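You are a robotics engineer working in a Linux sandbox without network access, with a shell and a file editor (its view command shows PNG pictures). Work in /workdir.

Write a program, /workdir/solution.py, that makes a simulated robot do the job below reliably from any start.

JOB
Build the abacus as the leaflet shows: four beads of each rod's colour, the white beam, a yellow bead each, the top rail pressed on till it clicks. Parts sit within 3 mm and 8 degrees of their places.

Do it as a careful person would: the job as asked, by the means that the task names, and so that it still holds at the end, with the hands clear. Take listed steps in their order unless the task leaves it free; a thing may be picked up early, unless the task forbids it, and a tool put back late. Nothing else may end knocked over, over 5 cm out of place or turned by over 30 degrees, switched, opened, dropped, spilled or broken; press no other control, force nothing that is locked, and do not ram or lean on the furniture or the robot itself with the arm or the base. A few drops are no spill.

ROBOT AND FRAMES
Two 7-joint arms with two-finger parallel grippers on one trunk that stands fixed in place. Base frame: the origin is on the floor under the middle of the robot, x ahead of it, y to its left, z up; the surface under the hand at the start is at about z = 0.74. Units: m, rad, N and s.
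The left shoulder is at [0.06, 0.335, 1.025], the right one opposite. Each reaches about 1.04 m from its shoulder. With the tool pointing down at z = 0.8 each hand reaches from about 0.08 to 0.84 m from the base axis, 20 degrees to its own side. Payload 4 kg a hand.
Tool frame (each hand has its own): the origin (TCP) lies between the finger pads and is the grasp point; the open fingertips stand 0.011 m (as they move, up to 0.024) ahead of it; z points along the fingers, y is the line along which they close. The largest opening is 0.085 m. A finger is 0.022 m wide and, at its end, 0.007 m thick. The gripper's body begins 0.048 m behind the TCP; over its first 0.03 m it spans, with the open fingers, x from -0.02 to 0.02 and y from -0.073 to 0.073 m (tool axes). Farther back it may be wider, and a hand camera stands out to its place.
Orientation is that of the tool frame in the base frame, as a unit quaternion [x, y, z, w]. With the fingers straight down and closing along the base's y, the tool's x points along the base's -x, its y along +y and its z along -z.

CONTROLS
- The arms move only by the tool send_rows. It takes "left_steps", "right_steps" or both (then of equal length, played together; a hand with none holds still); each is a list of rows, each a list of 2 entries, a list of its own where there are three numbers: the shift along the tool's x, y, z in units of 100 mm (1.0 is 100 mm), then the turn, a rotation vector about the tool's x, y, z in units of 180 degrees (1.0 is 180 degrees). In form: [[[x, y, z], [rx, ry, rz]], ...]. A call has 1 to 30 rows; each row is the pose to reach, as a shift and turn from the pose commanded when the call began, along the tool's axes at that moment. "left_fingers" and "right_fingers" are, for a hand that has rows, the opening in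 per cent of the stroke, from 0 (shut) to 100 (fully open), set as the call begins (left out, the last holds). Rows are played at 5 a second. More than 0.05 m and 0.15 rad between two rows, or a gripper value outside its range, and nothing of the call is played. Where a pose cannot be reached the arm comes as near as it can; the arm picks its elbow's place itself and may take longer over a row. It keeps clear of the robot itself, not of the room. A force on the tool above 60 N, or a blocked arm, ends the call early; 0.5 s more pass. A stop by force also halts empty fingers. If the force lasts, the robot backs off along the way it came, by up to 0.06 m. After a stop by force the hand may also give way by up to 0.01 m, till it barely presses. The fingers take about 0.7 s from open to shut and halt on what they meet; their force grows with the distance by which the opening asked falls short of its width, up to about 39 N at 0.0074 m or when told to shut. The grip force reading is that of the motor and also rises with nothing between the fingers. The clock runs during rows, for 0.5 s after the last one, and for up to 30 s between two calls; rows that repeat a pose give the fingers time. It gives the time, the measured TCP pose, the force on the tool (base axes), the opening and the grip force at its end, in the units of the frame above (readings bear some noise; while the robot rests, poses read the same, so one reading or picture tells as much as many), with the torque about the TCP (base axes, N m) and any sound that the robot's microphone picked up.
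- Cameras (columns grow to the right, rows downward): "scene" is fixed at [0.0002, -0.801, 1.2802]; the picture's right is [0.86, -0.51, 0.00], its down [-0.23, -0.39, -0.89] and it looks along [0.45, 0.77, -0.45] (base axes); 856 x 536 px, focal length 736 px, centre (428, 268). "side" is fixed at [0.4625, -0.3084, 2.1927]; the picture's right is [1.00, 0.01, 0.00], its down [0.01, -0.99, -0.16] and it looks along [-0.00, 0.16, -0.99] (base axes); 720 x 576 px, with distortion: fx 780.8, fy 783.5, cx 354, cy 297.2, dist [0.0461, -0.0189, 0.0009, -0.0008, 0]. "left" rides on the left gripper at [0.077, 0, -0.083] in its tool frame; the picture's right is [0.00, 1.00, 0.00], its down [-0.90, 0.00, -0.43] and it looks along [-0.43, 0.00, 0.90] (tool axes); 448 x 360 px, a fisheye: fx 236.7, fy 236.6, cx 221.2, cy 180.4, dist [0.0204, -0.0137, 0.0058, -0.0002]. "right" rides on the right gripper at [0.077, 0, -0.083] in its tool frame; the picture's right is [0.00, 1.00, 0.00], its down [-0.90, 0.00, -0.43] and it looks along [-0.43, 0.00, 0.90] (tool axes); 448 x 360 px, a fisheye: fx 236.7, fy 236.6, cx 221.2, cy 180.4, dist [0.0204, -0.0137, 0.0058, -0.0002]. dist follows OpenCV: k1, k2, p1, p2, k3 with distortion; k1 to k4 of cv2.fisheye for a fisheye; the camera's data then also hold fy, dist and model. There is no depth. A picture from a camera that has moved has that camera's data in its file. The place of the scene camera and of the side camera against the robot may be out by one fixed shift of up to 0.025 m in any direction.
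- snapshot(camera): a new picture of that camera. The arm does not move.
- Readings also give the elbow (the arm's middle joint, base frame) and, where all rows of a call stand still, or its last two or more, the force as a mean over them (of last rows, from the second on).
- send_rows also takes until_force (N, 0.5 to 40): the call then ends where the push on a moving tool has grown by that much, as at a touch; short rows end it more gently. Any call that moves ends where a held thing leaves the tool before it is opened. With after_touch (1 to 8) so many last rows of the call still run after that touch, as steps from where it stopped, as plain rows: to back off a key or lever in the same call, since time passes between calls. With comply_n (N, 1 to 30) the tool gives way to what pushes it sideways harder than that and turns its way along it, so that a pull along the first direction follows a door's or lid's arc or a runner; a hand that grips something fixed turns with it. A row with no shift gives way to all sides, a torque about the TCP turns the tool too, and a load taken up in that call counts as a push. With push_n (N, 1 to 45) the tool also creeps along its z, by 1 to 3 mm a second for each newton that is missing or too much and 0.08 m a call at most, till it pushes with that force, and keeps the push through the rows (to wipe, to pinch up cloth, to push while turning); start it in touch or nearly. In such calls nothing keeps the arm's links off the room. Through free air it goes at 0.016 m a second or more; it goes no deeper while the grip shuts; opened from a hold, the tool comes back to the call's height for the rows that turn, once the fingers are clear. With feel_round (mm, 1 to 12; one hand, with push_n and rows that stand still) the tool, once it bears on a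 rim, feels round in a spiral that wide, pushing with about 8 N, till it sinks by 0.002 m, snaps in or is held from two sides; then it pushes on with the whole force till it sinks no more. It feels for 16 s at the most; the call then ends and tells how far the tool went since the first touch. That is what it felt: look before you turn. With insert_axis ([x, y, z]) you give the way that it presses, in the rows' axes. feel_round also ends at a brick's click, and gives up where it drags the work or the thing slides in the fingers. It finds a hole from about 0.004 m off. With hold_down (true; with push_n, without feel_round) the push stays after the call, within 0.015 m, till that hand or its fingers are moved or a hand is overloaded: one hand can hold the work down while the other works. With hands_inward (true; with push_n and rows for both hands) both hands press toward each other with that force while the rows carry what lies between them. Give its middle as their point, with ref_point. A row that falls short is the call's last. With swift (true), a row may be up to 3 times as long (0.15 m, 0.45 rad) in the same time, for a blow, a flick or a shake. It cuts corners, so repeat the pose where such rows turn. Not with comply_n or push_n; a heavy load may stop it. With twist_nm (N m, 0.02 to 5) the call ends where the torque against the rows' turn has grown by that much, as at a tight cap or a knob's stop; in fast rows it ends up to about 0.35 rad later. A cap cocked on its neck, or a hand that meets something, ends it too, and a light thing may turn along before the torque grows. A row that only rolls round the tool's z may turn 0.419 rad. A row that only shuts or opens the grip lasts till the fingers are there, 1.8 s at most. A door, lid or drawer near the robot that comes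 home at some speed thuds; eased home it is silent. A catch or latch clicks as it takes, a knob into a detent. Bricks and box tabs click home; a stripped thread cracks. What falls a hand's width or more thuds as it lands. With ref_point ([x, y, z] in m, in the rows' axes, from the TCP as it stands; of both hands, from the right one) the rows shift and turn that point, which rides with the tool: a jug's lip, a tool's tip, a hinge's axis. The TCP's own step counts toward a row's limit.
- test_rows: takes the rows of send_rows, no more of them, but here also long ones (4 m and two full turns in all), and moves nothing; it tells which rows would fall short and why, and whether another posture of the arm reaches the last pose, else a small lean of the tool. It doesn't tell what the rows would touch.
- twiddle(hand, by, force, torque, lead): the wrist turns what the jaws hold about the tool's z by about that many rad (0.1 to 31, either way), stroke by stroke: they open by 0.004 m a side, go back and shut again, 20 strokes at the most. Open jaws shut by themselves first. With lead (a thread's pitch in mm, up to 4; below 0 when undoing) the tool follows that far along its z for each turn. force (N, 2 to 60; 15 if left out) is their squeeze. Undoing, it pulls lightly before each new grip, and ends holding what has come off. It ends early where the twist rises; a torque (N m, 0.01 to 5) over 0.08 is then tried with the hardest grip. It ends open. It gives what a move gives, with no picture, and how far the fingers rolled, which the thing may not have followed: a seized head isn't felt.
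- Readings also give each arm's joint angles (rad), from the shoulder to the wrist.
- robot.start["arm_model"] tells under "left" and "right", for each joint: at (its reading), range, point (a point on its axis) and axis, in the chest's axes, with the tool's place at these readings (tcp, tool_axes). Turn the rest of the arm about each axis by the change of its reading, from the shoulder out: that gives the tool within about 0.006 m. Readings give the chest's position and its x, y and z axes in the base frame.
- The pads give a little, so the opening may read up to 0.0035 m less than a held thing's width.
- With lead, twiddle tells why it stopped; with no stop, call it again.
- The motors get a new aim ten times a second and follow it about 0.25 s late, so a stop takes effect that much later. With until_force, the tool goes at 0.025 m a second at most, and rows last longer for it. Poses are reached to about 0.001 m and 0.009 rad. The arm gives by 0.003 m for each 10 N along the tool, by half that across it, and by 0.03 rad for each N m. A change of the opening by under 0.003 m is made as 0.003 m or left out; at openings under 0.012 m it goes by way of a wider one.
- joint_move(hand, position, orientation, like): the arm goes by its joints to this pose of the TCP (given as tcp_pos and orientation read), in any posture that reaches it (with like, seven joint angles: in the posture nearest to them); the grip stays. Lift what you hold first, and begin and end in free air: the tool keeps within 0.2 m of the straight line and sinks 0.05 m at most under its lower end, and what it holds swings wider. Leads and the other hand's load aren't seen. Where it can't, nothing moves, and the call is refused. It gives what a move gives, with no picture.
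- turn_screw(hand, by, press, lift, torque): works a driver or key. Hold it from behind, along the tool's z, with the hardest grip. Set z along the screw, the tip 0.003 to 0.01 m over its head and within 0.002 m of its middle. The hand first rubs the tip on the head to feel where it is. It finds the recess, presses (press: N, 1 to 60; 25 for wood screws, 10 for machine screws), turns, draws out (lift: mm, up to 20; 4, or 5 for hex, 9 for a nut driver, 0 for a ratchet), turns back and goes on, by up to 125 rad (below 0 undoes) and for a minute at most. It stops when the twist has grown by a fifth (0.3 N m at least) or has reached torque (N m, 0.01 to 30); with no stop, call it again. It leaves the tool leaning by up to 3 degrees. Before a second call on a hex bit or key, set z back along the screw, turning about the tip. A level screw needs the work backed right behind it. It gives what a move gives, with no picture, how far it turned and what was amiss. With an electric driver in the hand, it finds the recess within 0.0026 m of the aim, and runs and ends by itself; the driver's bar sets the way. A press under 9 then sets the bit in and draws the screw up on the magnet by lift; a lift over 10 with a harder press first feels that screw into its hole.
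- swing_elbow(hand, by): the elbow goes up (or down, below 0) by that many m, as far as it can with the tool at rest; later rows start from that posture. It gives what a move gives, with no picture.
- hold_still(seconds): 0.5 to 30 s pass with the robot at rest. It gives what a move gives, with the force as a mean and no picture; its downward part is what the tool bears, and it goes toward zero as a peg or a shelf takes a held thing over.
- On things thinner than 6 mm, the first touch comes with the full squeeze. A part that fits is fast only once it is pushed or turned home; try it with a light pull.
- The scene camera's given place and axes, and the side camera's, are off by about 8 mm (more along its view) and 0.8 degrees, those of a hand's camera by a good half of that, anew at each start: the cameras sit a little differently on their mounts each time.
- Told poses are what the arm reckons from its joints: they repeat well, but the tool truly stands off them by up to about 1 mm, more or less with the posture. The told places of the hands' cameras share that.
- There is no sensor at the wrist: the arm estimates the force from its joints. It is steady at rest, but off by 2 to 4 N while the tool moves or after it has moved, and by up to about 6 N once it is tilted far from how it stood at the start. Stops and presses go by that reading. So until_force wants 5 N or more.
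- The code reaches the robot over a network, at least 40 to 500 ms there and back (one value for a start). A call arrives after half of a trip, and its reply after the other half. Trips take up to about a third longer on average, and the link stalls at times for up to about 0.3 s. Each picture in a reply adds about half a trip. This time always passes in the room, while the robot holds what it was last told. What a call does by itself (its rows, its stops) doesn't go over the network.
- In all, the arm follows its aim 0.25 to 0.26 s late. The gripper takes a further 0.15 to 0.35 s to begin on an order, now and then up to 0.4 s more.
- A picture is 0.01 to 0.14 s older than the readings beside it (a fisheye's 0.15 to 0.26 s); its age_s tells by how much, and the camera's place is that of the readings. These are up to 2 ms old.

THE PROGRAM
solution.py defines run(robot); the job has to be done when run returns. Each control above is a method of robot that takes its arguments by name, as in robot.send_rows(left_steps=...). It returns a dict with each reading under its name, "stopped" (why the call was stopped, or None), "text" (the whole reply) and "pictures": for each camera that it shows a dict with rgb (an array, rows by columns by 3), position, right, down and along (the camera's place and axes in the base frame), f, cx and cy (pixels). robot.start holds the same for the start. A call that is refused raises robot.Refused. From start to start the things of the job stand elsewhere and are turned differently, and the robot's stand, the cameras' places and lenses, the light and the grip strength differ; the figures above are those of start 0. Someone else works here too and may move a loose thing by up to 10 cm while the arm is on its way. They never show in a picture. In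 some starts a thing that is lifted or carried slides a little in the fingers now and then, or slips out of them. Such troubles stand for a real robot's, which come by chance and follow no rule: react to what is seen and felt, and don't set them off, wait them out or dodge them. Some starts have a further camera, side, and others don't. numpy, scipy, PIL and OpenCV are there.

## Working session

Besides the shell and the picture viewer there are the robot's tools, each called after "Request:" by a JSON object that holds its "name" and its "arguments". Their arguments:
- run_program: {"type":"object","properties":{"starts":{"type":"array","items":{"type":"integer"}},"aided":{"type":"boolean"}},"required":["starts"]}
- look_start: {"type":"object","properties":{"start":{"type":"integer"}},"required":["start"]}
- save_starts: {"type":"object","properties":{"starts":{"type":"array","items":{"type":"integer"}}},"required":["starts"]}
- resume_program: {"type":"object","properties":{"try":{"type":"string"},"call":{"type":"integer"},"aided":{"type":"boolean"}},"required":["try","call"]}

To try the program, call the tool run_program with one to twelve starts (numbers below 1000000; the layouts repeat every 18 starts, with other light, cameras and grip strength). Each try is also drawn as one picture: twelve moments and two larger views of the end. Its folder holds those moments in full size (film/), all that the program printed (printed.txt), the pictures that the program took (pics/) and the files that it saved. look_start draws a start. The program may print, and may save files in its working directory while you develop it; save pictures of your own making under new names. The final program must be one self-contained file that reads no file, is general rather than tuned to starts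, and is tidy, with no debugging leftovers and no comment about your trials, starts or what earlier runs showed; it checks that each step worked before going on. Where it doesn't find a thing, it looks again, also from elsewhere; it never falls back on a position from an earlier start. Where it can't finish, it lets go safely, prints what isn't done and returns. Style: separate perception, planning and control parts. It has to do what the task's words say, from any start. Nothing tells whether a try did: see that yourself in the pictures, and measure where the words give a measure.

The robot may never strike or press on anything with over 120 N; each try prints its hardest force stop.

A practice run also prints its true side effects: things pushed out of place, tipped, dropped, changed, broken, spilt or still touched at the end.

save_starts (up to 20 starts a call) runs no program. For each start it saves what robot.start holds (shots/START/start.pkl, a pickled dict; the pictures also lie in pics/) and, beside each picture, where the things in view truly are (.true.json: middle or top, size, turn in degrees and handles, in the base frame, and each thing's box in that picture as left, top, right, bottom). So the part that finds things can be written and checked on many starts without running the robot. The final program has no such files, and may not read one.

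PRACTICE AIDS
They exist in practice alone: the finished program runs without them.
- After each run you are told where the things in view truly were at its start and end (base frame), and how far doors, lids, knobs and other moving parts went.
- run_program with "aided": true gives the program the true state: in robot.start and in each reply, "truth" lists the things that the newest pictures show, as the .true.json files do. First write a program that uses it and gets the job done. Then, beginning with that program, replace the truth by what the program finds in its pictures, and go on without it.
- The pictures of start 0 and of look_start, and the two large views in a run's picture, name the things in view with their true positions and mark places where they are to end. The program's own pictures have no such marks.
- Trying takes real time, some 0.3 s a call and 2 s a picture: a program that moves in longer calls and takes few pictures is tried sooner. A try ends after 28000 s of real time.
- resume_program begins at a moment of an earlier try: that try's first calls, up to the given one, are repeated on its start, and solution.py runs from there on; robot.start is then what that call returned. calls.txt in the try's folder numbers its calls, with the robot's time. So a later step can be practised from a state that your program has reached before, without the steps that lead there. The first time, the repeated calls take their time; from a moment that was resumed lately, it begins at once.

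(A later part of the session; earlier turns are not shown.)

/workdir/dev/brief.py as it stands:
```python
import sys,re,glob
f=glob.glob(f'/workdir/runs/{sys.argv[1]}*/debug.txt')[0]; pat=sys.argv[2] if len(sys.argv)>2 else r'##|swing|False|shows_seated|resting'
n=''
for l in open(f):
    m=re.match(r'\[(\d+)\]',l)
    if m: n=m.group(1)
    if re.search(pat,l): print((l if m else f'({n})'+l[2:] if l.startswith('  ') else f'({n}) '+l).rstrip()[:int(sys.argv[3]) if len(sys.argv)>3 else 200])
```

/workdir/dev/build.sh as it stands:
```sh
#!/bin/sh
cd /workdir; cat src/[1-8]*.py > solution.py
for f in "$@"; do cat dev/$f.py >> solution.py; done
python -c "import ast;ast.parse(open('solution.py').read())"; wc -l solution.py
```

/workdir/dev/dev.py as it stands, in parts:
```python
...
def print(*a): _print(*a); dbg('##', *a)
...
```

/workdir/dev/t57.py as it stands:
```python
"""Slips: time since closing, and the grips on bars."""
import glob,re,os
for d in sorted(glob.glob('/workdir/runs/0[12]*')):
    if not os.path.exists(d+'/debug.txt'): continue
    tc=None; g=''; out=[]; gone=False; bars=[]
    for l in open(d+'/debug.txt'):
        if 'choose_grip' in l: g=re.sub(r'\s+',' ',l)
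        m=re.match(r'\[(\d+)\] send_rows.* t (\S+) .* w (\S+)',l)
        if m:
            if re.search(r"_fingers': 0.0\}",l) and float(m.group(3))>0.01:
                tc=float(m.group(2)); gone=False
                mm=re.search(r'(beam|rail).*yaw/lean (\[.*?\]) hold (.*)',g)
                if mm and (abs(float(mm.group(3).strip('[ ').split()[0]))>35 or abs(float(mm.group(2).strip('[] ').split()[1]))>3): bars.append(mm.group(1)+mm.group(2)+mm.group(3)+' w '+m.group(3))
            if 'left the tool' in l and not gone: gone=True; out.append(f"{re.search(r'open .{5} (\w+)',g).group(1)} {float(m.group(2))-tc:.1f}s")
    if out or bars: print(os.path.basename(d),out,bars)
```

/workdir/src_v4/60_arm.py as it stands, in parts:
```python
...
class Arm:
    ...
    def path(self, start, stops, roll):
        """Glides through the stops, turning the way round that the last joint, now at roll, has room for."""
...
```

```bash
cd /workdir && python dev/brief.py 023_start42 . 200 | head -80; cat runs/023_start42/printed.txt
```

```text
[1] hold_still right 0 {} t 836.5 [0.8007, -0.3995, 0.9565] q [-0.04, 1.06, 0.29, 0.41, -0.27, 1.48, -1.5] ey -0.3519 w 0.0388 F [-0.8, -0.7, -1.0] []
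[2] hold_still right 0 {} t 837.6 [0.8007, -0.3995, 0.9564] q [-0.04, 1.07, 0.29, 0.41, -0.27, 1.48, -1.5] ey -0.3519 w 0.0388 F [-0.8, -0.8, -1.2] []
(2)  choose_grip 0.3s right cost 11.99 open 0.039 rail [ 828.2 -316.9  749. ] yaw 85.2 tilt 0.0 yaw/lean [85. 12.  0.  0.] hold [-85.    0.   21.1] [  0. -12.]
[3] send_rows right 2 {'right_fingers': 45.88235294117648} t 839.0 [0.8002, -0.4001, 0.9583] q [-0.04, 1.05, 0.29, 0.44, -0.27, 1.46, -1.49] ey -0.35 w 0.0388 F [-0.3, -0.7, -1.6] []
[4] snap right
(4)  check_base 0.0s True [587.8  35.2 740. ] yaw -18.7 tilt 0.1 [0. 0.]
(4)  holes_show 0.0s 1 0.06
(4)  holes_show 0.0s -1 0.20
(4)  review 0.3s n=1 rail [ 828.6 -318.1  749. ] yaw 85.2 tilt 0.0
(4)  choose_grip 0.2s right cost 10.78 open 0.039 rail [ 828.6 -318.1  749. ] yaw 85.2 tilt 0.0 yaw/lean [85. 12. -0.  0.] hold [-85.    0.   21.1] [ -0. -12.]
[5] send_rows right 5 {'right_fingers': 45.88235294117648} t 841.4 [0.8049, -0.4014, 0.8275] q [-0.02, 1.12, 0.28, 0.71, -0.28, 1.13, -1.45] ey -0.342 w 0.0388 F [0.8, -1.0, 0.3] []
[6] snap right
(6)  check_base 0.0s True [587.8  35.2 740. ] yaw -18.7 tilt 0.1 [0. 0.]
(6)  holes_show 0.0s 1 0.03
(6)  holes_show 0.0s -1 0.20
(6)  review 0.4s n=1 rail [ 828.2 -318.1  749. ] yaw 85.0 tilt 0.0
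(6)  choose_grip 0.2s right cost 11.18 open 0.039 rail [ 828.2 -318.1  749. ] yaw 85.0 tilt 0.0 yaw/lean [85. 12. -0.  0.] hold [-85.    0.   21.1] [ -0. -12.]
[7] send_rows right 8 {'until_force': 9, 'right_fingers': 45.88235294117648} t 845.5 [0.8171, -0.403, 0.7695] q [-0.02, 1.23, 0.27, 0.66, -0.29, 1.07, -1.45] ey -0.345 w 0.0388 F [0.9, -0.2, 0.5] []
[8] snap right
(8)  still_there 0.1s True [ 827.9 -318.3  749. ] yaw 85.1 tilt 0.0 [521.98   0.68]
[9] send_rows right 2 {'right_fingers': 0.0} t 847.2 [0.8172, -0.403, 0.7707] q [-0.02, 1.23, 0.27, 0.66, -0.29, 1.07, -1.46] ey -0.345 w 0.0272 F [0.8, 0.0, 1.1] []
[10] send_rows right 5 {} t 848.8 [0.817, -0.4032, 0.8295] q [-0.03, 1.17, 0.28, 0.6, -0.28, 1.19, -1.47] ey -0.3458 w 0.0272 F [1.1, -0.6, -0.9] []
[11] send_rows right 27 {} t 855.0 [0.5969, -0.1723, 0.9619] q [0.11, 0.73, -0.3, 1.1, 0.14, 1.4, 0.76] ey -0.305 w 0.0272 F [0.1, -0.9, -1.5] []
[12] send_rows right 15 {} t 856.8 [0.5422, -0.1095, 0.9622] q [0.17, 0.67, -0.47, 1.25, 0.28, 1.33, 1.25] ey -0.2921 w 0.0 F [-0.1, -1.3, -1.0] ['stopped in row 7 (right hand): the held thing left th
(12) ## top rail: it slipped out of the right hand.
[13] send_rows right 14 {} t 860.3 [0.4066, -0.173, 0.9545] q [0.28, 0.28, -0.18, 1.85, 0.06, 1.01, -0.04] ey -0.3039 w 0.0 F [0.0, -0.7, -1.3] []
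[14] send_rows right 2 {'right_fingers': 99.99999999999999} t 862.3 [0.4066, -0.173, 0.9543] q [0.28, 0.28, -0.18, 1.85, 0.06, 1.01, -0.04] ey -0.3039 w 0.0852 F [0.3, -0.9, -1.3] []
[15] snap right
[16] send_rows right 15 {} t 866.2 [0.5717, -0.1728, 0.9415] q [0.41, 0.62, 0.2, 1.33, -0.13, 1.2, -1.33] ey -0.237 w 0.0852 F [-0.4, -2.0, -0.8] []
[17] snap right
[18] send_rows right 14 {} t 870.0 [0.6056, -0.081, 0.9413] q [0.36, 0.78, -0.16, 1.03, 0.12, 1.34, -0.06] ey -0.2321 w 0.0852 F [-0.2, -1.2, -0.3] []
[19] snap right
[20] send_rows right 14 {} t 873.6 [0.5127, -0.0461, 0.9413] q [0.26, 0.68, -0.55, 1.33, 0.36, 1.23, 1.18] ey -0.2692 w 0.0852 F [-0.1, -0.6, -0.8] []
[21] snap right
(21)  holes_show 0.0s 1 0.74
(21)  holes_show 0.0s -1 0.20
(21)  search 11.6s n=1 rail [ 557.3 -204.   757. ] yaw 63.3 tilt 180.0
(21)  choose_grip 0.7s right cost 4.14 open 0.039 rail [ 557.3 -204.   757. ] yaw 63.3 tilt 180.0 yaw/lean [-117.   -0.   -0.    0.] hold [-10.   -0.   16.6] [ 0. -0.]
[22] send_rows right 9 {'right_fingers': 45.88235294117648} t 889.5 [0.5616, -0.1957, 0.9415] q [0.07, 0.61, -0.32, 1.39, 0.2, 1.18, 0.69] ey -0.3188 w 0.0392 F [-0.2, -0.5, -1.1] []
[23] snap right
(23)  check_base 0.0s True [587.8  35.2 740. ] yaw -18.7 tilt 0.1 [64.67  0.53]
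(23)  holes_show 0.0s 1 0.20
(23)  holes_show 0.0s -1 0.63
(23)  review 0.3s n=1 rail [ 557.8 -203.6  757. ] yaw 63.4 tilt 180.0
(23)  choose_grip 0.3s right cost 4.01 open 0.039 rail [ 557.8 -203.6  757. ] yaw 63.4 tilt 180.0 yaw/lean [-117.    0.   -0.    0.] hold [-10.    0.   16.6] [ 0. -0.]
[24] send_rows right 5 {'right_fingers': 45.88235294117648} t 892.0 [0.562, -0.1946, 0.8334] q [0.09, 0.74, -0.29, 1.53, 0.24, 0.91, 0.65] ey -0.3102 w 0.0392 F [0.7, -0.7, 0.2] []
[25] snap right
(25)  check_base 0.0s True [587.8  35.2 740. ] yaw -18.7 tilt 0.1 [0. 0.]
(25)  holes_show 0.0s 1 0.20
(25)  holes_show 0.0s -1 0.70
(25)  review 0.5s n=1 rail [ 557.6 -203.5  757. ] yaw 63.3 tilt 180.0
(25)  choose_grip 0.2s right cost 4.01 open 0.039 rail [ 557.6 -203.5  757. ] yaw 63.3 tilt 180.0 yaw/lean [-117.    0.   -0.    0.] hold [-10.    0.   16.6] [ 0. -0.]
[26] send_rows right 9 {'until_force': 9, 'right_fingers': 45.88235294117648} t 896.5 [0.5627, -0.1949, 0.7737] q [0.1, 0.84, -0.26, 1.57, 0.27, 0.77, 0.62] ey -0.303 w 0.0392 F [0.5, -1.6, -0.9] []
[27] snap right
(27)  still_there 0.1s True [ 557.5 -203.   757. ] yaw 63.3 tilt 180.0 [1013.03    0.76]
[28] send_rows right 2 {'right_fingers': 0.0} t 898.2 [0.5627, -0.1949, 0.7738] q [0.1, 0.84, -0.26, 1.57, 0.27, 0.77, 0.62] ey -0.303 w 0.026 F [0.4, -1.6, -1.0] []
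[29] send_rows right 5 {} t 899.8 [0.5625, -0.1939, 0.8334] q [0.09, 0.74, -0.29, 1.53, 0.24, 0.91, 0.65] ey -0.3101 w 0.026 F [0.0, -1.3, -2.6] []
(29)  line_up 0.0s None
[30] send_rows left 2 {'left_fingers': 49.99999999999999} t 900.9 [0.4192, 0.3596, 1.0596] q [0.01, 0.13, 0.11, 1.68, -0.02, 1.33, 0.1] ey 0.3349 w 0.0424 F [0.8, -0.9, 0.0] []
(30)  handover 0.5s 4.23 [ 540. -200.  970.] yaw 40.0 tilt 135.0 taking [-50.  -12.9   0. ] yaw 180.0 tilt 90.0
[31] send_rows right 11 {} t 904.2 [0.5402, -0.1999, 0.9708] q [-0.24, 0.93, -0.44, 1.01, -0.29, 1.72, 0.61] ey -0.4168 w 0.026 F [-0.5, -2.6, -3.7] []
[32] snap right
(32)  holes_show 0.0s 1 0.20
(32)  holes_show 0.0s -1 0.60
(32)  find_in_hand 1.0s 0.82 [-8.4  1.  15.7] axis [-0. -0.] [ 527.1 -197.4  958.9] yaw 40.1 tilt 135.1
[33] send_rows left 27 {} t 911.5 [0.4558, -0.19, 1.0102] q [0.62, 0.48, -0.46, 1.73, 1.01, 0.32, 0.62] ey 0.2229 w 0.0424 F [-0.4, -1.5, -0.9] []
[34] snap left
(34)  holes_show 0.0s 1 0.20
(34)  holes_show 0.0s -1 0.60
(34)  find_in_hand 1.9s 0.85 [-8.3  1.  16.6] axis [0. 0.] [ 526.8 -196.9  958.3] yaw 40.1 tilt 135.1
[35] send_rows left 9 {'until_force': 9, 'left_fingers': 49.99999999999999} t 917.1 [0.4825, -0.2225, 0.9665] q [0.72, 0.61, -0.34, 1.65, 1.11, 0.26, 0.52] ey 0.1771 w 0.0424 F [-0.9, -1.2, -1.1] []
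[36] snap left
(36)  still_there 0.1s True [ 526.8 -197.1  958.5] yaw 40.1 tilt 135.1 [754.54   0.69]
[37] send_rows left 2 {'left_fingers': 0.0} t 919.1 [0.4824, -0.2222, 0.9665] q [0.72, 0.6, -0.34, 1.65, 1.11, 0.26, 0.52] ey 0.1778 w 0.0172 F [-1.3, -0.2, -1.0] []
[38] send_rows right 2 {'right_fingers': 42.35294117647058} t 920.5 [0.5395, -0.2, 0.9702] q [-0.24, 0.92, -0.44, 1.01, -0.29, 1.72, 0.61] ey -0.4172 w 0.0364 F [0.4, -2.9, -2.1] []
[39] send_rows right 3 {} t 921.7 [0.566, -0.2324, 1.0126] q [-0.25, 0.97, -0.43, 0.76, -0.29, 1.93, 0.57] ey -0.4199 w 0.0364 F [-0.2, -2.8, -2.5] []
(39)  line_up 0.0s None
[40] send_rows right 14 {} t 925.2 [0.4195, -0.3602, 1.0597] q [-0.29, 0.14, -0.24, 1.67, 0.03, 1.33, 0.05] ey -0.351 w 0.0364 F [0.3, -0.7, -1.3] []
[41] send_rows right 2 {'right_fingers': 49.99999999999999} t 926.7 [0.4196, -0.3601, 1.0598] q [-0.29, 0.14, -0.24, 1.67, 0.04, 1.33, 0.05] ey -0.351 w 0.0424 F [0.3, -1.0, -1.2] []
(41)  handover 0.5s 3.82 [ 540. -200.  970.] yaw 20.0 tilt 135.0 taking [10.  -0.  16.6] yaw -0.0 tilt 180.0
top rail: it slipped out of the right hand.
The abacus is built.Exception ignored on flushing sys.stdout:
BrokenPipeError: [Errno 32] Broken pipe
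```

View /workdir/runs/023_start42/film.png

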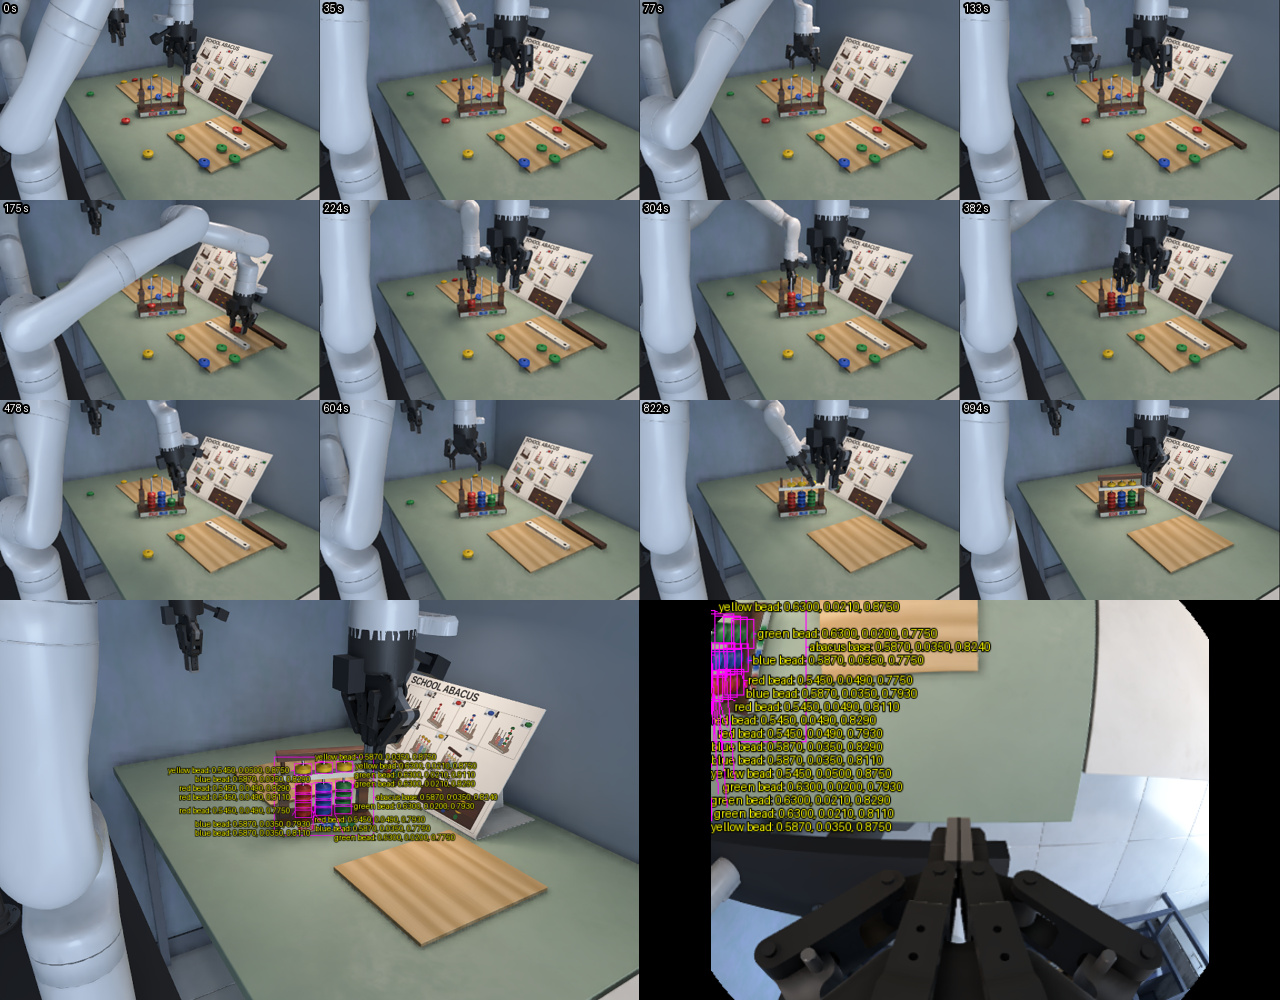

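```bash
cd /workdir && ls -d runs/*start6 runs/*start24 runs/*start42; python dev/t57.py 2>&1 | tail -40
```

```text
runs/014_start6
runs/020_start24
runs/022_start42
runs/023_start42
011_start1 ['green 3.7s'] []
011_start2 [] ['rail[-92. -12. 0. 0.][-10. 0. 19.6] [-0. 12.]  w 0.0275']
011_start4 ['beam 3.4s', 'rail 6.1s'] []
012_start4 [] ['rail[-152. 15. 7. 0.][-10. -0. 12.9] [ -0. -57.]  w 0.0166', 'rail[-152. 15. 7. 0.][-10. -0. 12.9] [ -0. -57.]  w 0.0259']
013_start4 [] ['rail[ 7. -12. 0. 0.][-50. 0. 21.1] [ 0. -12.]  w 0.0278', 'rail[ 7. -12. 0. 0.][-50. 0. 21.1] [ 0. -12.]  w 0.0166', 'rail[ 7. -12. 0. 0.][-50. 0. 21.1] [ 0. -12.]  w 0.0259']
014_start6 [] ['rail[85. 12. 0. 0.][-85. 0. 21.1] [ 0. -12.]  w 0.0276']
014_start7 ['green 4.8s'] []
016_start14 [] ['rail[104. 6. -0. 0.][-10. 0. 18.1] [-0. -6.]  w 0.0268']
016_start16 ['yellow 5.0s'] []
019_start7 ['beam 1.6s'] []
020_start20 [] ['rail[-92. -12. 0. 0.][-10. -0. 19.6] [-0. 12.]  w 0.0269']
020_start24 ['rail 4.8s'] ['rail[85. 10. -1. 0.][-85. -0. 25.6] [ 0. -12.]  w 0.0268']
020_start33 ['yellow 5.5s'] []
021_start30 ['blue 2.0s'] []
021_start32 [] ['rail[103. 6. -0. 0.][-10. 0. 18.1] [ 0. -6.]  w 0.0259']
022_start38 [] ['rail[-92. -12. 0. 0.][-10. 0. 19.6] [-0. 12.]  w 0.0268']
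022_start40 ['blue 3.9s'] []
022_start42 ['green 4.1s', 'rail 9.7s'] ['rail[85. 12. -0. 0.][-85. 0. 21.1] [ -0. -12.]  w 0.0272']
023_start42 ['rail 9.6s'] ['rail[85. 12. -0. 0.][-85. 0. 21.1] [ -0. -12.]  w 0.0272']
```

```bash
cd /workdir && for r in $(ls -d runs/*start6 runs/*start24); do echo == $r; b=$(basename $r); python dev/brief.py $b 'rail|find_in_hand' 190 2>/dev/null | grep -A3 -E 'choose_grip.*rail' | tail -14; done
```

```text
== runs/014_start6
(308)  choose_grip 0.6s right cost 12.59 open 0.039 rail [ 828.8 -317.7  749. ] yaw 85.0 tilt 0.0 yaw/lean [85. 12. -0.  0.] hold [-85.   -0.   21.1] [ -0. -12.]
(311)  review 0.2s n=3 rail [ 828.7 -318.2  749. ] yaw 85.2 tilt 0.0
(311)  choose_grip 0.3s right cost 11.64 open 0.039 rail [ 828.7 -318.2  749. ] yaw 85.2 tilt 0.0 yaw/lean [85. 12.  0.  0.] hold [-85.    0.   21.1] [  0. -12.]
(313)  review 0.3s n=3 rail [ 828.8 -318.3  749. ] yaw 85.1 tilt 0.0
(313)  choose_grip 0.1s right cost 11.71 open 0.039 rail [ 828.8 -318.3  749. ] yaw 85.1 tilt 0.0 yaw/lean [85. 12.  0.  0.] hold [-85.    0.   21.1] [  0. -12.]
(320)  find_in_hand 0.8s 0.86 [-85.1   0.2  22.6] axis [ -0.4 -12. ] [329.5 -50.7 937.5] yaw -89.9 tilt 0.7
(324)  choose_grip 0.2s right cost 0.13 open 0.039 rail [330.1 -49.7 749. ] yaw -90.0 tilt 0.0 yaw/lean [-90.   0.   0.   0.] hold [-10.    0.   16.6] [0. 0.]
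(326)  review 0.3s n=3 rail [330.7 -49.7 749. ] yaw -89.8 tilt 0.0
(326)  choose_grip 0.1s right cost 0.10 open 0.039 rail [330.7 -49.7 749. ] yaw -89.8 tilt 0.0 yaw/lean [-90.   0.   0.   0.] hold [-10.    0.   16.6] [0. 0.]
(328)  review 0.4s n=3 rail [330.9 -49.8 749. ] yaw -89.9 tilt 0.0
(328)  choose_grip 0.1s right cost 0.10 open 0.039 rail [330.9 -49.8 749. ] yaw -89.9 tilt 0.0 yaw/lean [-90.  -0.   0.   0.] hold [-10.    0.   16.6] [-0.  0.]
(334)  find_in_hand 0.9s 0.84 [-10.2  -0.1  17.3] axis [-0.2 -0. ] [557.1 -59.5 938.5] yaw 161.6 tilt 0.2
(345)  shows_seated 0.0s top rail True [981.31   0.85]
== runs/020_start24
(348)  review 0.3s n=1 rail [ 829.6 -315.9  749.2] yaw 85.2 tilt 2.3
(348)  choose_grip 0.3s right cost 11.06 open 0.039 rail [ 829.6 -315.9  749.2] yaw 85.2 tilt 2.3 yaw/lean [85. 10. -0.  0.] hold [-85.    0.   19.6] [  0. -12.]
(350)  review 0.5s n=1 rail [ 829.7 -316.   746.3] yaw 85.2 tilt 2.6
(350)  choose_grip 0.1s right cost 12.36 open 0.039 rail [ 829.7 -316.   746.3] yaw 85.2 tilt 2.6 yaw/lean [85. 10. -1.  0.] hold [-85.   -0.   25.6] [  0. -12.]
(355) ## top rail: it slipped out of the right hand.
(364)  search 8.6s n=4 rail [ 743.8 -295.3  761. ] yaw -77.8 tilt 90.0
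(364)  choose_grip 0.4s right cost 4.24 open 0.031 rail [ 743.8 -295.3  761. ] yaw -77.8 tilt 90.0 yaw/lean [-78.   0.  -0.   0.] hold [-10.    0.   12.9] [ -0. -57.]
(366)  review 0.3s n=4 rail [ 743.5 -295.   761. ] yaw -77.8 tilt 90.0
(366)  choose_grip 0.2s right cost 4.20 open 0.031 rail [ 743.5 -295.   761. ] yaw -77.8 tilt 90.0 yaw/lean [-78.   0.   0.   0.] hold [-10.    0.   12.9] [  0. -57.]
(368)  review 0.4s n=4 rail [ 743.6 -295.3  761. ] yaw -77.7 tilt 90.0
(368)  choose_grip 0.1s right cost 4.20 open 0.031 rail [ 743.6 -295.3  761. ] yaw -77.7 tilt 90.0 yaw/lean [-78.   0.   0.   0.] hold [-10.    0.   12.9] [  0. -57.]
(375)  find_in_hand 0.8s 0.75 [-3.9  0.7 16.9] axis [  0.  -57.3] [ 529.6 -193.9  957.3] yaw -140.0 tilt 45.0
(377)  find_in_hand 1.9s 0.57 [-8.9  0.3 12.4] axis [ -0.1 -57.3] [ 527.6 -199.3  960.8] yaw -140.1 tilt 45.0
(391)  find_in_hand 0.8s 0.86 [-48.1  -0.6  15.4] axis [ 0.7 -0. ] [623.2 129.6 941.2] yaw -18.8 tilt 0.8
```

```bash
cd /workdir && python dev/brief.py 022_start36 'choose_grip.*(beam|rail)|shows_seated' 150 2>/dev/null | tail -16
cat > dev/force1.py <<'EOF'

def PRELUDE(self):
    state = dict(drag=True, put=2)
    grip, drag, line_up = self.planner.grip, self.drag, self.line_up
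    def no_grip(hand, body, step): return None if state['drag'] else grip(hand, body, step)
    def do_drag(plan):
        state['drag'] = False; drag(plan)
    def no_line(hand, step):
        if state['put']:
            state['put'] -= 1; return None
        return line_up(hand, step)
    self.planner.grip, self.drag, self.line_up = no_grip, do_drag, no_line
EOF
```

```text
(188)  shows_seated 0.0s blue bead 4 True 1.0
(204)  shows_seated 0.0s green bead 1 True 1.0
(220)  shows_seated 0.0s green bead 2 True 1.0
(235)  shows_seated 0.0s green bead 3 True 1.0
(250)  shows_seated 0.0s green bead 4 True 1.0
(250)  choose_grip 0.4s right cost 0.29 open 0.039 beam [ 655.  -301.3  754. ] yaw -88.1 tilt 0.0 yaw/lean [92. -0.  0.  0.] hold [-10.    0.   19.6] 
(252)  choose_grip 0.1s right cost 0.17 open 0.039 beam [ 655.5 -300.8  754. ] yaw -88.1 tilt 0.0 yaw/lean [92. -0.  0.  0.] hold [-10.    0.   19.6] 
(254)  choose_grip 0.1s right cost 0.17 open 0.039 beam [ 655.4 -300.4  754. ] yaw -88.1 tilt 0.0 yaw/lean [92. -0.  0.  0.] hold [-10.   -0.   19.6] 
(266)  shows_seated 0.0s white beam True [309.16   0.99]
(282)  shows_seated 0.0s yellow bead on the red rod True 0.99
(297)  shows_seated 0.0s yellow bead on the blue rod True 0.9
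(312)  shows_seated 0.0s yellow bead on the green rod True 0.92
(312)  choose_grip 0.5s right cost 0.35 open 0.039 rail [ 716.9 -281.4  757. ] yaw -83.0 tilt 0.0 yaw/lean [97. -0. -0.  0.] hold [-10.    0.   16.6] 
(317)  choose_grip 0.1s right cost 0.15 open 0.039 rail [ 717.2 -280.8  757. ] yaw -83.2 tilt 0.0 yaw/lean [97.  0. -0.  0.] hold [-10.    0.   16.6] 
(319)  choose_grip 0.1s right cost 0.15 open 0.039 rail [ 717.1 -281.2  757. ] yaw -83.1 tilt 0.0 yaw/lean [97.  0.  0.  0.] hold [-10.    0.   16.6] 
(336)  shows_seated 0.0s top rail True [907.82   0.89]
```

```bash
cd /workdir && python - <<'EOF'
import pickle
st=pickle.load(open('runs/022_start36/states.pkl','rb')) if __import__('os').path.exists('runs/022_start36/states.pkl') else None
print([(k,v['built']) for k,v in st.items() if 245<k<256])
EOF
python dev/mkresume.py 022_start36 252 force1
```

```text
[(250, 11), (252, 12), (254, 12)]
2141 solution.py
```

Request:
{"name": "resume_program", "arguments": {"try": "runs/022_start36", "call": 252}}

```text
start 36: the program ran to its end; ended at 826 s after 128 calls; force stops 0; side effects: none; picture: runs/024_start36/film.png
truly, at the start (base frame, m): abacus base middle [0.559, -0.052, 0.824], turned 140.0 degrees; red bead middle [0.713, 0.164, 0.757], turned -18.0 degrees; red bead middle [0.755, 0.323, 0.757], turned 122.0 degrees; red bead middle [0.645, 0.195, 0.757], turned 174.0 degrees; red bead middle [0.57, -0.189, 0.757], turned 75.0 degrees; yellow bead middle [0.648, 0.357, 0.757], turned -90.0 degrees; blue bead middle [0.659, 0.262, 0.757], turned -15.0 degrees; blue bead middle [0.576, 0.164, 0.757], turned -146.0 degrees; blue bead middle [0.316, 0.163, 0.749], turned -53.0 degrees; blue bead middle [0.486, -0.188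, 0.757], turned 1.0 degrees; yellow bead middle [0.546, 0.317, 0.757], turned -90.0 degrees; green bead middle [0.582, -0.295, 0.757], turned -90.0 degrees; green bead middle [0.51, 0.185, 0.757], turned 14.0 degrees; green bead middle [0.584, -0.432, 0.754], turned -100.0 degrees; green bead middle [0.373, -0.267, 0.749], turned -117.0 degrees; yellow bead middle [0.309, -0.236, 0.749], turned -106.0 degrees
truly, at the end (base frame, m): abacus base middle [0.56, -0.053, 0.824], turned 141.0 degrees; red bead middle [0.594, -0.082, 0.793], turned 24.0 degrees; red bead middle [0.595, -0.082, 0.829], turned 104.0 degrees; red bead middle [0.594, -0.082, 0.811], turned -174.0 degrees; red bead middle [0.594, -0.082, 0.775], turned 28.0 degrees; yellow bead middle [0.595, -0.082, 0.875], turned -130.0 degrees; blue bead middle [0.559, -0.054, 0.793], turned -2.0 degrees; blue bead middle [0.56, -0.054, 0.775], turned -145.0 degrees; blue bead middle [0.56, -0.053, 0.829], turned -93.0 degrees; blue bead middle [0.56, -0.054, 0.811], turned -50.0 degrees; yellow bead middle [0.56, -0.053, 0.875], turned -84.0 degrees; green bead middle [0.525, -0.025, 0.793], turned -131.0 degrees; green bead middle [0.525, -0.025, 0.775], turned -27.0 degrees; green bead middle [0.525, -0.024, 0.829], turned -32.0 degrees; green bead middle [0.525, -0.024, 0.811], turned -136.0 degrees; yellow bead middle [0.525, -0.025, 0.875], turned -100.0 degrees
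white beam: it lay where no hand could grip it.
The abacus is built.
```

```bash
cd /workdir && python dev/brief.py 024_start36 . 215 2>/dev/null | grep -v holes_show | head -75 | cut -c1-215 | sed 's/ q \[[^]]*\] ey [-0-9.]*//'
```

```text
[1] hold_still right 0 {} t 564.6 [0.6554, -0.311, 0.9516] w 0.0398 F [-0.2, -0.9, -1.0] []
[2] hold_still right 0 {} t 565.8 [0.6554, -0.311, 0.9515] w 0.0398 F [-0.3, -1.0, -1.0] []
(2)  dragging 0.3s left 6.15 [ 655.  -301.3  754. ] yaw -88.1 tilt 0.0 [135.   0.  35.   0.] [-0.097 -0.026  0.   ]
(2)  dragging 0.2s right 3.55 [ 655.  -301.3  754. ] yaw -88.1 tilt 0.0 [180.   0.   0.   0.] [-0.097 -0.026  0.   ]
[3] send_rows right 13 {'right_fingers': 0.0} t 569.5 [0.6556, -0.3014, 0.8499] w 0.0 F [-0.3, -0.2, -0.8] []
[4] send_rows right 13 {'until_force': 9} t 572.7 [0.6551, -0.3012, 0.7906] w 0.0 F [0.0, 0.9, -0.1] []
[5] send_rows right 10 {'until_force': 6} t 575.0 [0.6558, -0.3013, 0.7839] w 0.0 F [-0.5, 0.3, -0.1] ['stopped in row 8 (right hand): the force on the tool c
[6] send_rows right 22 {'until_force': 20} t 580.1 [0.56, -0.3265, 0.7839] w 0.0 F [1.0, 1.1, 3.3] []
[7] send_rows right 2 {} t 581.1 [0.5587, -0.3269, 0.787] w 0.0 F [-0.7, 0.1, -1.1] []
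[8] send_rows right 2 {} t 582.1 [0.5587, -0.327, 0.818] w 0.0 F [0.4, -0.6, -2.1] []
[9] send_rows right 6 {} t 584.0 [0.4568, -0.3198, 0.9543] w 0.0 F [-1.0, 0.7, -1.2] []
[10] send_rows right 2 {'right_fingers': 99.99999999999999} t 586.0 [0.457, -0.3198, 0.9542] w 0.085 F [-1.0, 0.7, -1.2] []
[11] snap right
[12] send_rows right 15 {} t 590.0 [0.6097, -0.3845, 0.9409] w 0.085 F [-0.3, -0.4, -0.1] []
[13] snap right
[14] send_rows right 14 {} t 593.7 [0.6766, -0.3111, 0.9405] w 0.085 F [-0.6, -0.3, -2.1] []
[15] snap right
[16] send_rows right 14 {} t 597.4 [0.6039, -0.2442, 0.9427] w 0.085 F [-1.5, -0.5, -1.4] []
[17] snap right
(17)  search 10.4s n=6 beam [ 573.5 -324.3  754. ] yaw 78.8 tilt 0.0; rail [ 716.5 -281.2  757. ] yaw -82.9 tilt 0.0
(17) ## white beam: it lay where no hand could grip it.
(17)  choose_grip 0.6s right cost 0.14 open 0.039 beam [ 573.5 -324.3  754. ] yaw 78.8 tilt 0.0 yaw/lean [-101.    0.    0.    0.] hold [-10.    0.   19.6] [-0.  0.]
[18] send_rows right 4 {'right_fingers': 45.88235294117648} t 610.5 [0.5751, -0.3138, 0.9416] w 0.0394 F [-0.7, -0.3, -0.5] []
[19] snap right
(19)  check_base 0.0s True [560.3 -52.6 740. ] yaw 140.5 tilt 0.1 [14.02  0.43]
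(19)  review 0.4s n=6 beam [ 572.8 -324.3  754. ] yaw 78.7 tilt 0.0
(19)  choose_grip 0.1s right cost 0.11 open 0.039 beam [ 572.8 -324.3  754. ] yaw 78.7 tilt 0.0 yaw/lean [-101.   -0.    0.    0.] hold [-10.    0.   19.6] [ 0. -0.]
[20] send_rows right 5 {'right_fingers': 45.88235294117648} t 612.9 [0.5752, -0.3148, 0.8333] w 0.0394 F [-0.2, -0.2, -0.8] []
[21] snap right
(21)  check_base 0.0s True [560.3 -52.6 740. ] yaw 140.5 tilt 0.1 [0. 0.]
(21)  review 0.5s n=6 beam [ 572.8 -324.3  754. ] yaw 78.6 tilt 0.0
(21)  choose_grip 0.1s right cost 0.11 open 0.039 beam [ 572.8 -324.3  754. ] yaw 78.6 tilt 0.0 yaw/lean [-101.   -0.   -0.    0.] hold [-10.   -0.   19.6] [0. 0.]
[22] send_rows right 9 {'until_force': 9, 'right_fingers': 45.88235294117648} t 617.2 [0.5747, -0.315, 0.7736] w 0.0394 F [-0.3, -1.3, -0.5] []
[23] snap right
(23)  still_there 0.1s True [ 572.8 -324.4  754. ] yaw 78.6 tilt 0.0 [809.41   0.98]
[24] send_rows right 2 {'right_fingers': 0.0} t 619.1 [0.5745, -0.3146, 0.7738] w 0.0261 F [0.5, -0.1, 0.8] []
[25] send_rows right 5 {} t 620.7 [0.5749, -0.3145, 0.8335] w 0.0261 F [-0.7, 0.0, -1.4] []
(25)  resting 0.5s [ 560.  -308.6  773.8] yaw -60.0 tilt 179.9
[26] send_rows right 20 {} t 625.9 [0.5597, -0.309, 0.7989] w 0.0261 F [-0.2, -0.4, -1.8] []
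[27] send_rows right 14 {'until_force': 6} t 629.4 [0.5603, -0.3084, 0.774] w 0.0261 F [-0.7, -0.5, -1.3] []
[28] send_rows right 2 {'right_fingers': 42.470588235294116} t 631.0 [0.5604, -0.3084, 0.774] w 0.0359 F [-0.5, -0.7, -1.8] []
[29] send_rows right 3 {} t 632.3 [0.5598, -0.3085, 0.8344] w 0.0359 F [-1.0, -0.5, -1.8] []
(29)  choose_grip 0.3s right cost 0.07 open 0.039 beam [ 555.4 -299.8  754. ] yaw -59.9 tilt 0.0 yaw/lean [120.   0.   0.   0.] hold [-10.   -0.   19.6] [0. 0.]
[30] send_rows right 5 {'right_fingers': 45.88235294117648} t 634.2 [0.5603, -0.3086, 0.9537] w 0.0394 F [-0.2, -1.1, -1.5] []
[31] snap right
(31)  check_base 0.0s True [560.3 -52.6 740. ] yaw 140.5 tilt 0.1 [139.64   1.  ]
(31)  review 0.4s n=6 beam [ 556. -300.  754.] yaw -60.0 tilt 0.0
(31)  choose_grip 0.1s right cost 0.07 open 0.039 beam [ 556. -300.  754.] yaw -60.0 tilt 0.0 yaw/lean [120.  -0.   0.   0.] hold [-10.    0.   19.6] [-0.  0.]
[32] send_rows right 5 {'right_fingers': 45.88235294117648} t 636.7 [0.5606, -0.3084, 0.8329] w 0.0394 F [-1.0, -0.1, -1.5] []
[33] snap right
(33)  check_base 0.0s True [560.3 -52.6 740. ] yaw 140.5 tilt 0.1 [22.93  1.  ]
(33)  review 0.8s n=6 beam [ 555.7 -299.6  754. ] yaw -60.0 tilt 0.0
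(33)  choose_grip 0.1s right cost 0.07 open 0.039 beam [ 555.7 -299.6  754. ] yaw -60.0 tilt 0.0 yaw/lean [120.  -0.   0.   0.] hold [-10.    0.   19.6] [0. 0.]
[34] send_rows right 8 {'until_force': 9, 'right_fingers': 45.88235294117648} t 641.1 [0.5611, -0.3085, 0.7734] w 0.0394 F [0.5, -0.3, -0.8] []
[35] snap right
(35)  still_there 0.1s True [ 555.6 -299.5  754. ] yaw -60.0 tilt 0.0 [808.58   0.97]
[36] send_rows right 2 {'right_fingers': 0.0} t 642.9 [0.5611, -0.3085, 0.7736] w 0.0261 F [0.3, -0.3, -0.7] []
[37] send_rows right 6 {} t 644.7 [0.5607, -0.308, 0.8338] w 0.0261 F [-1.2, -0.3, -1.3] []
(37)  resting 0.5s [ 560.3 -309.1  773.6] yaw -60.0 tilt 179.9
[38] send_rows right 3 {} t 646.5 [0.5602, -0.3095, 0.7987] w 0.0261 F [-0.5, -0.6, -1.7] []
[39] send_rows right 14 {'until_force': 6} t 649.9 [0.5605, -0.309, 0.7736] w 0.0261 F [-0.6, -1.3, -0.5] []
[40] send_rows right 2 {'right_fingers': 42.470588235294116} t 651.4 [0.5606, -0.3089, 0.7737] w 0.0359 F [-0.6, -1.4, -0.1] []
[41] send_rows right 3 {} t 652.6 [0.5606, -0.3093, 0.8339] w 0.0359 F [0.4, -0.5, -0.8] []
(41)  choose_grip 0.3s right cost 0.07 open 0.039 beam [ 555.2 -299.9  754. ] yaw -60.0 tilt 0.0 yaw/lean [120.   0.   0.   0.] hold [-10.    0.   19.6] [0. 0.]
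[42] send_rows right 5 {'right_fingers': 45.88235294117648} t 654.6 [0.5593, -0.3082, 0.9537] w 0.0394 F [-0.7, -0.3, -1.8] []
[43] snap right
(43)  check_base 0.1s True [560.3 -52.6 740. ] yaw 140.5 tilt 0.1 [137.74   1.  ]
(43)  review 0.6s n=6 beam [ 556.  -299.7  754. ] yaw -60.0 tilt 0.0
(43)  choose_grip 0.1s right cost 0.07 open 0.039 beam [ 556.  -299.7  754. ] yaw -60.0 tilt 0.0 yaw/lean [120.  -0.   0.   0.] hold [-10.   -0.   19.6] [-0.  0.]
[44] send_rows right 5 {'right_fingers': 45.88235294117648} t 657.4 [0.5612, -0.3088, 0.8332] w 0.0394 F [0.1, -0.6, -1.2] []
[45] snap right
(45)  check_base 0.0s True [560.3 -52.6 740. ] yaw 140.5 tilt 0.1 [19.09  1.  ]
(45)  review 1.0s n=6 beam [ 555.8 -299.2  754. ] yaw -60.0 tilt 0.0
(45)  choose_grip 0.1s right cost 0.07 open 0.039 beam [ 555.8 -299.2  754. ] yaw -60.0 tilt 0.0 yaw/lean [120.   0.  -0.   0.] hold [-10.    0.   19.6] [-0.  0.]
[46] send_rows right 9 {'until_force': 9, 'right_fingers': 45.88235294117648} t 662.2 [0.5612, -0.3076, 0.7734] w 0.0394 F [-0.1, -0.2, -1.5] []
```

View /workdir/runs/024_start36/film.png

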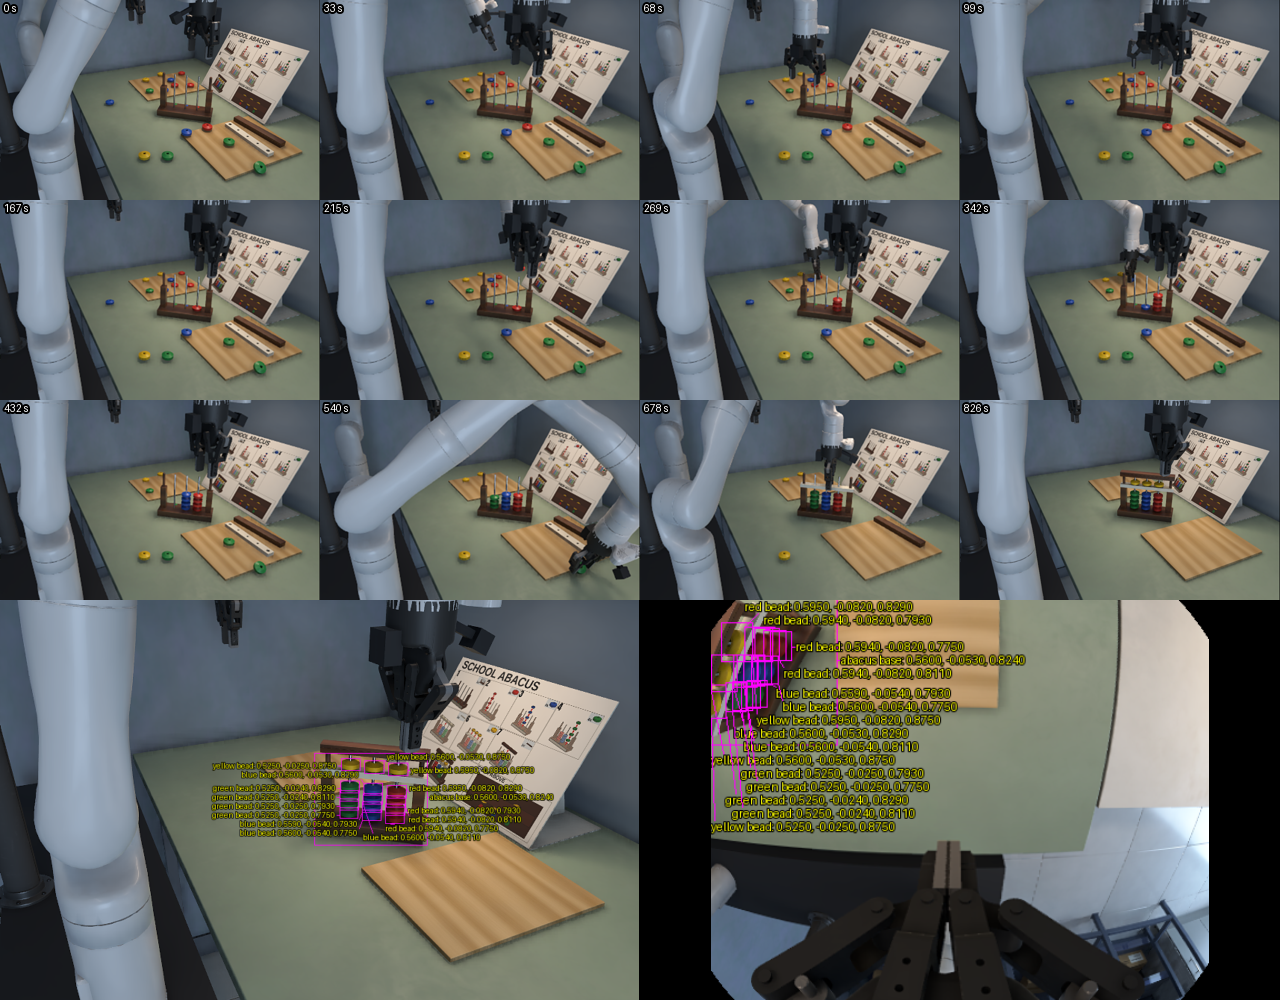

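```bash
cd /workdir && sh dev/build.sh dev && df -h /workdir | tail -1 && du -sh runs
```

```text
2110 solution.py
/dev/vda        252G  3.6G   78G   5% /
1.7G	runs
```

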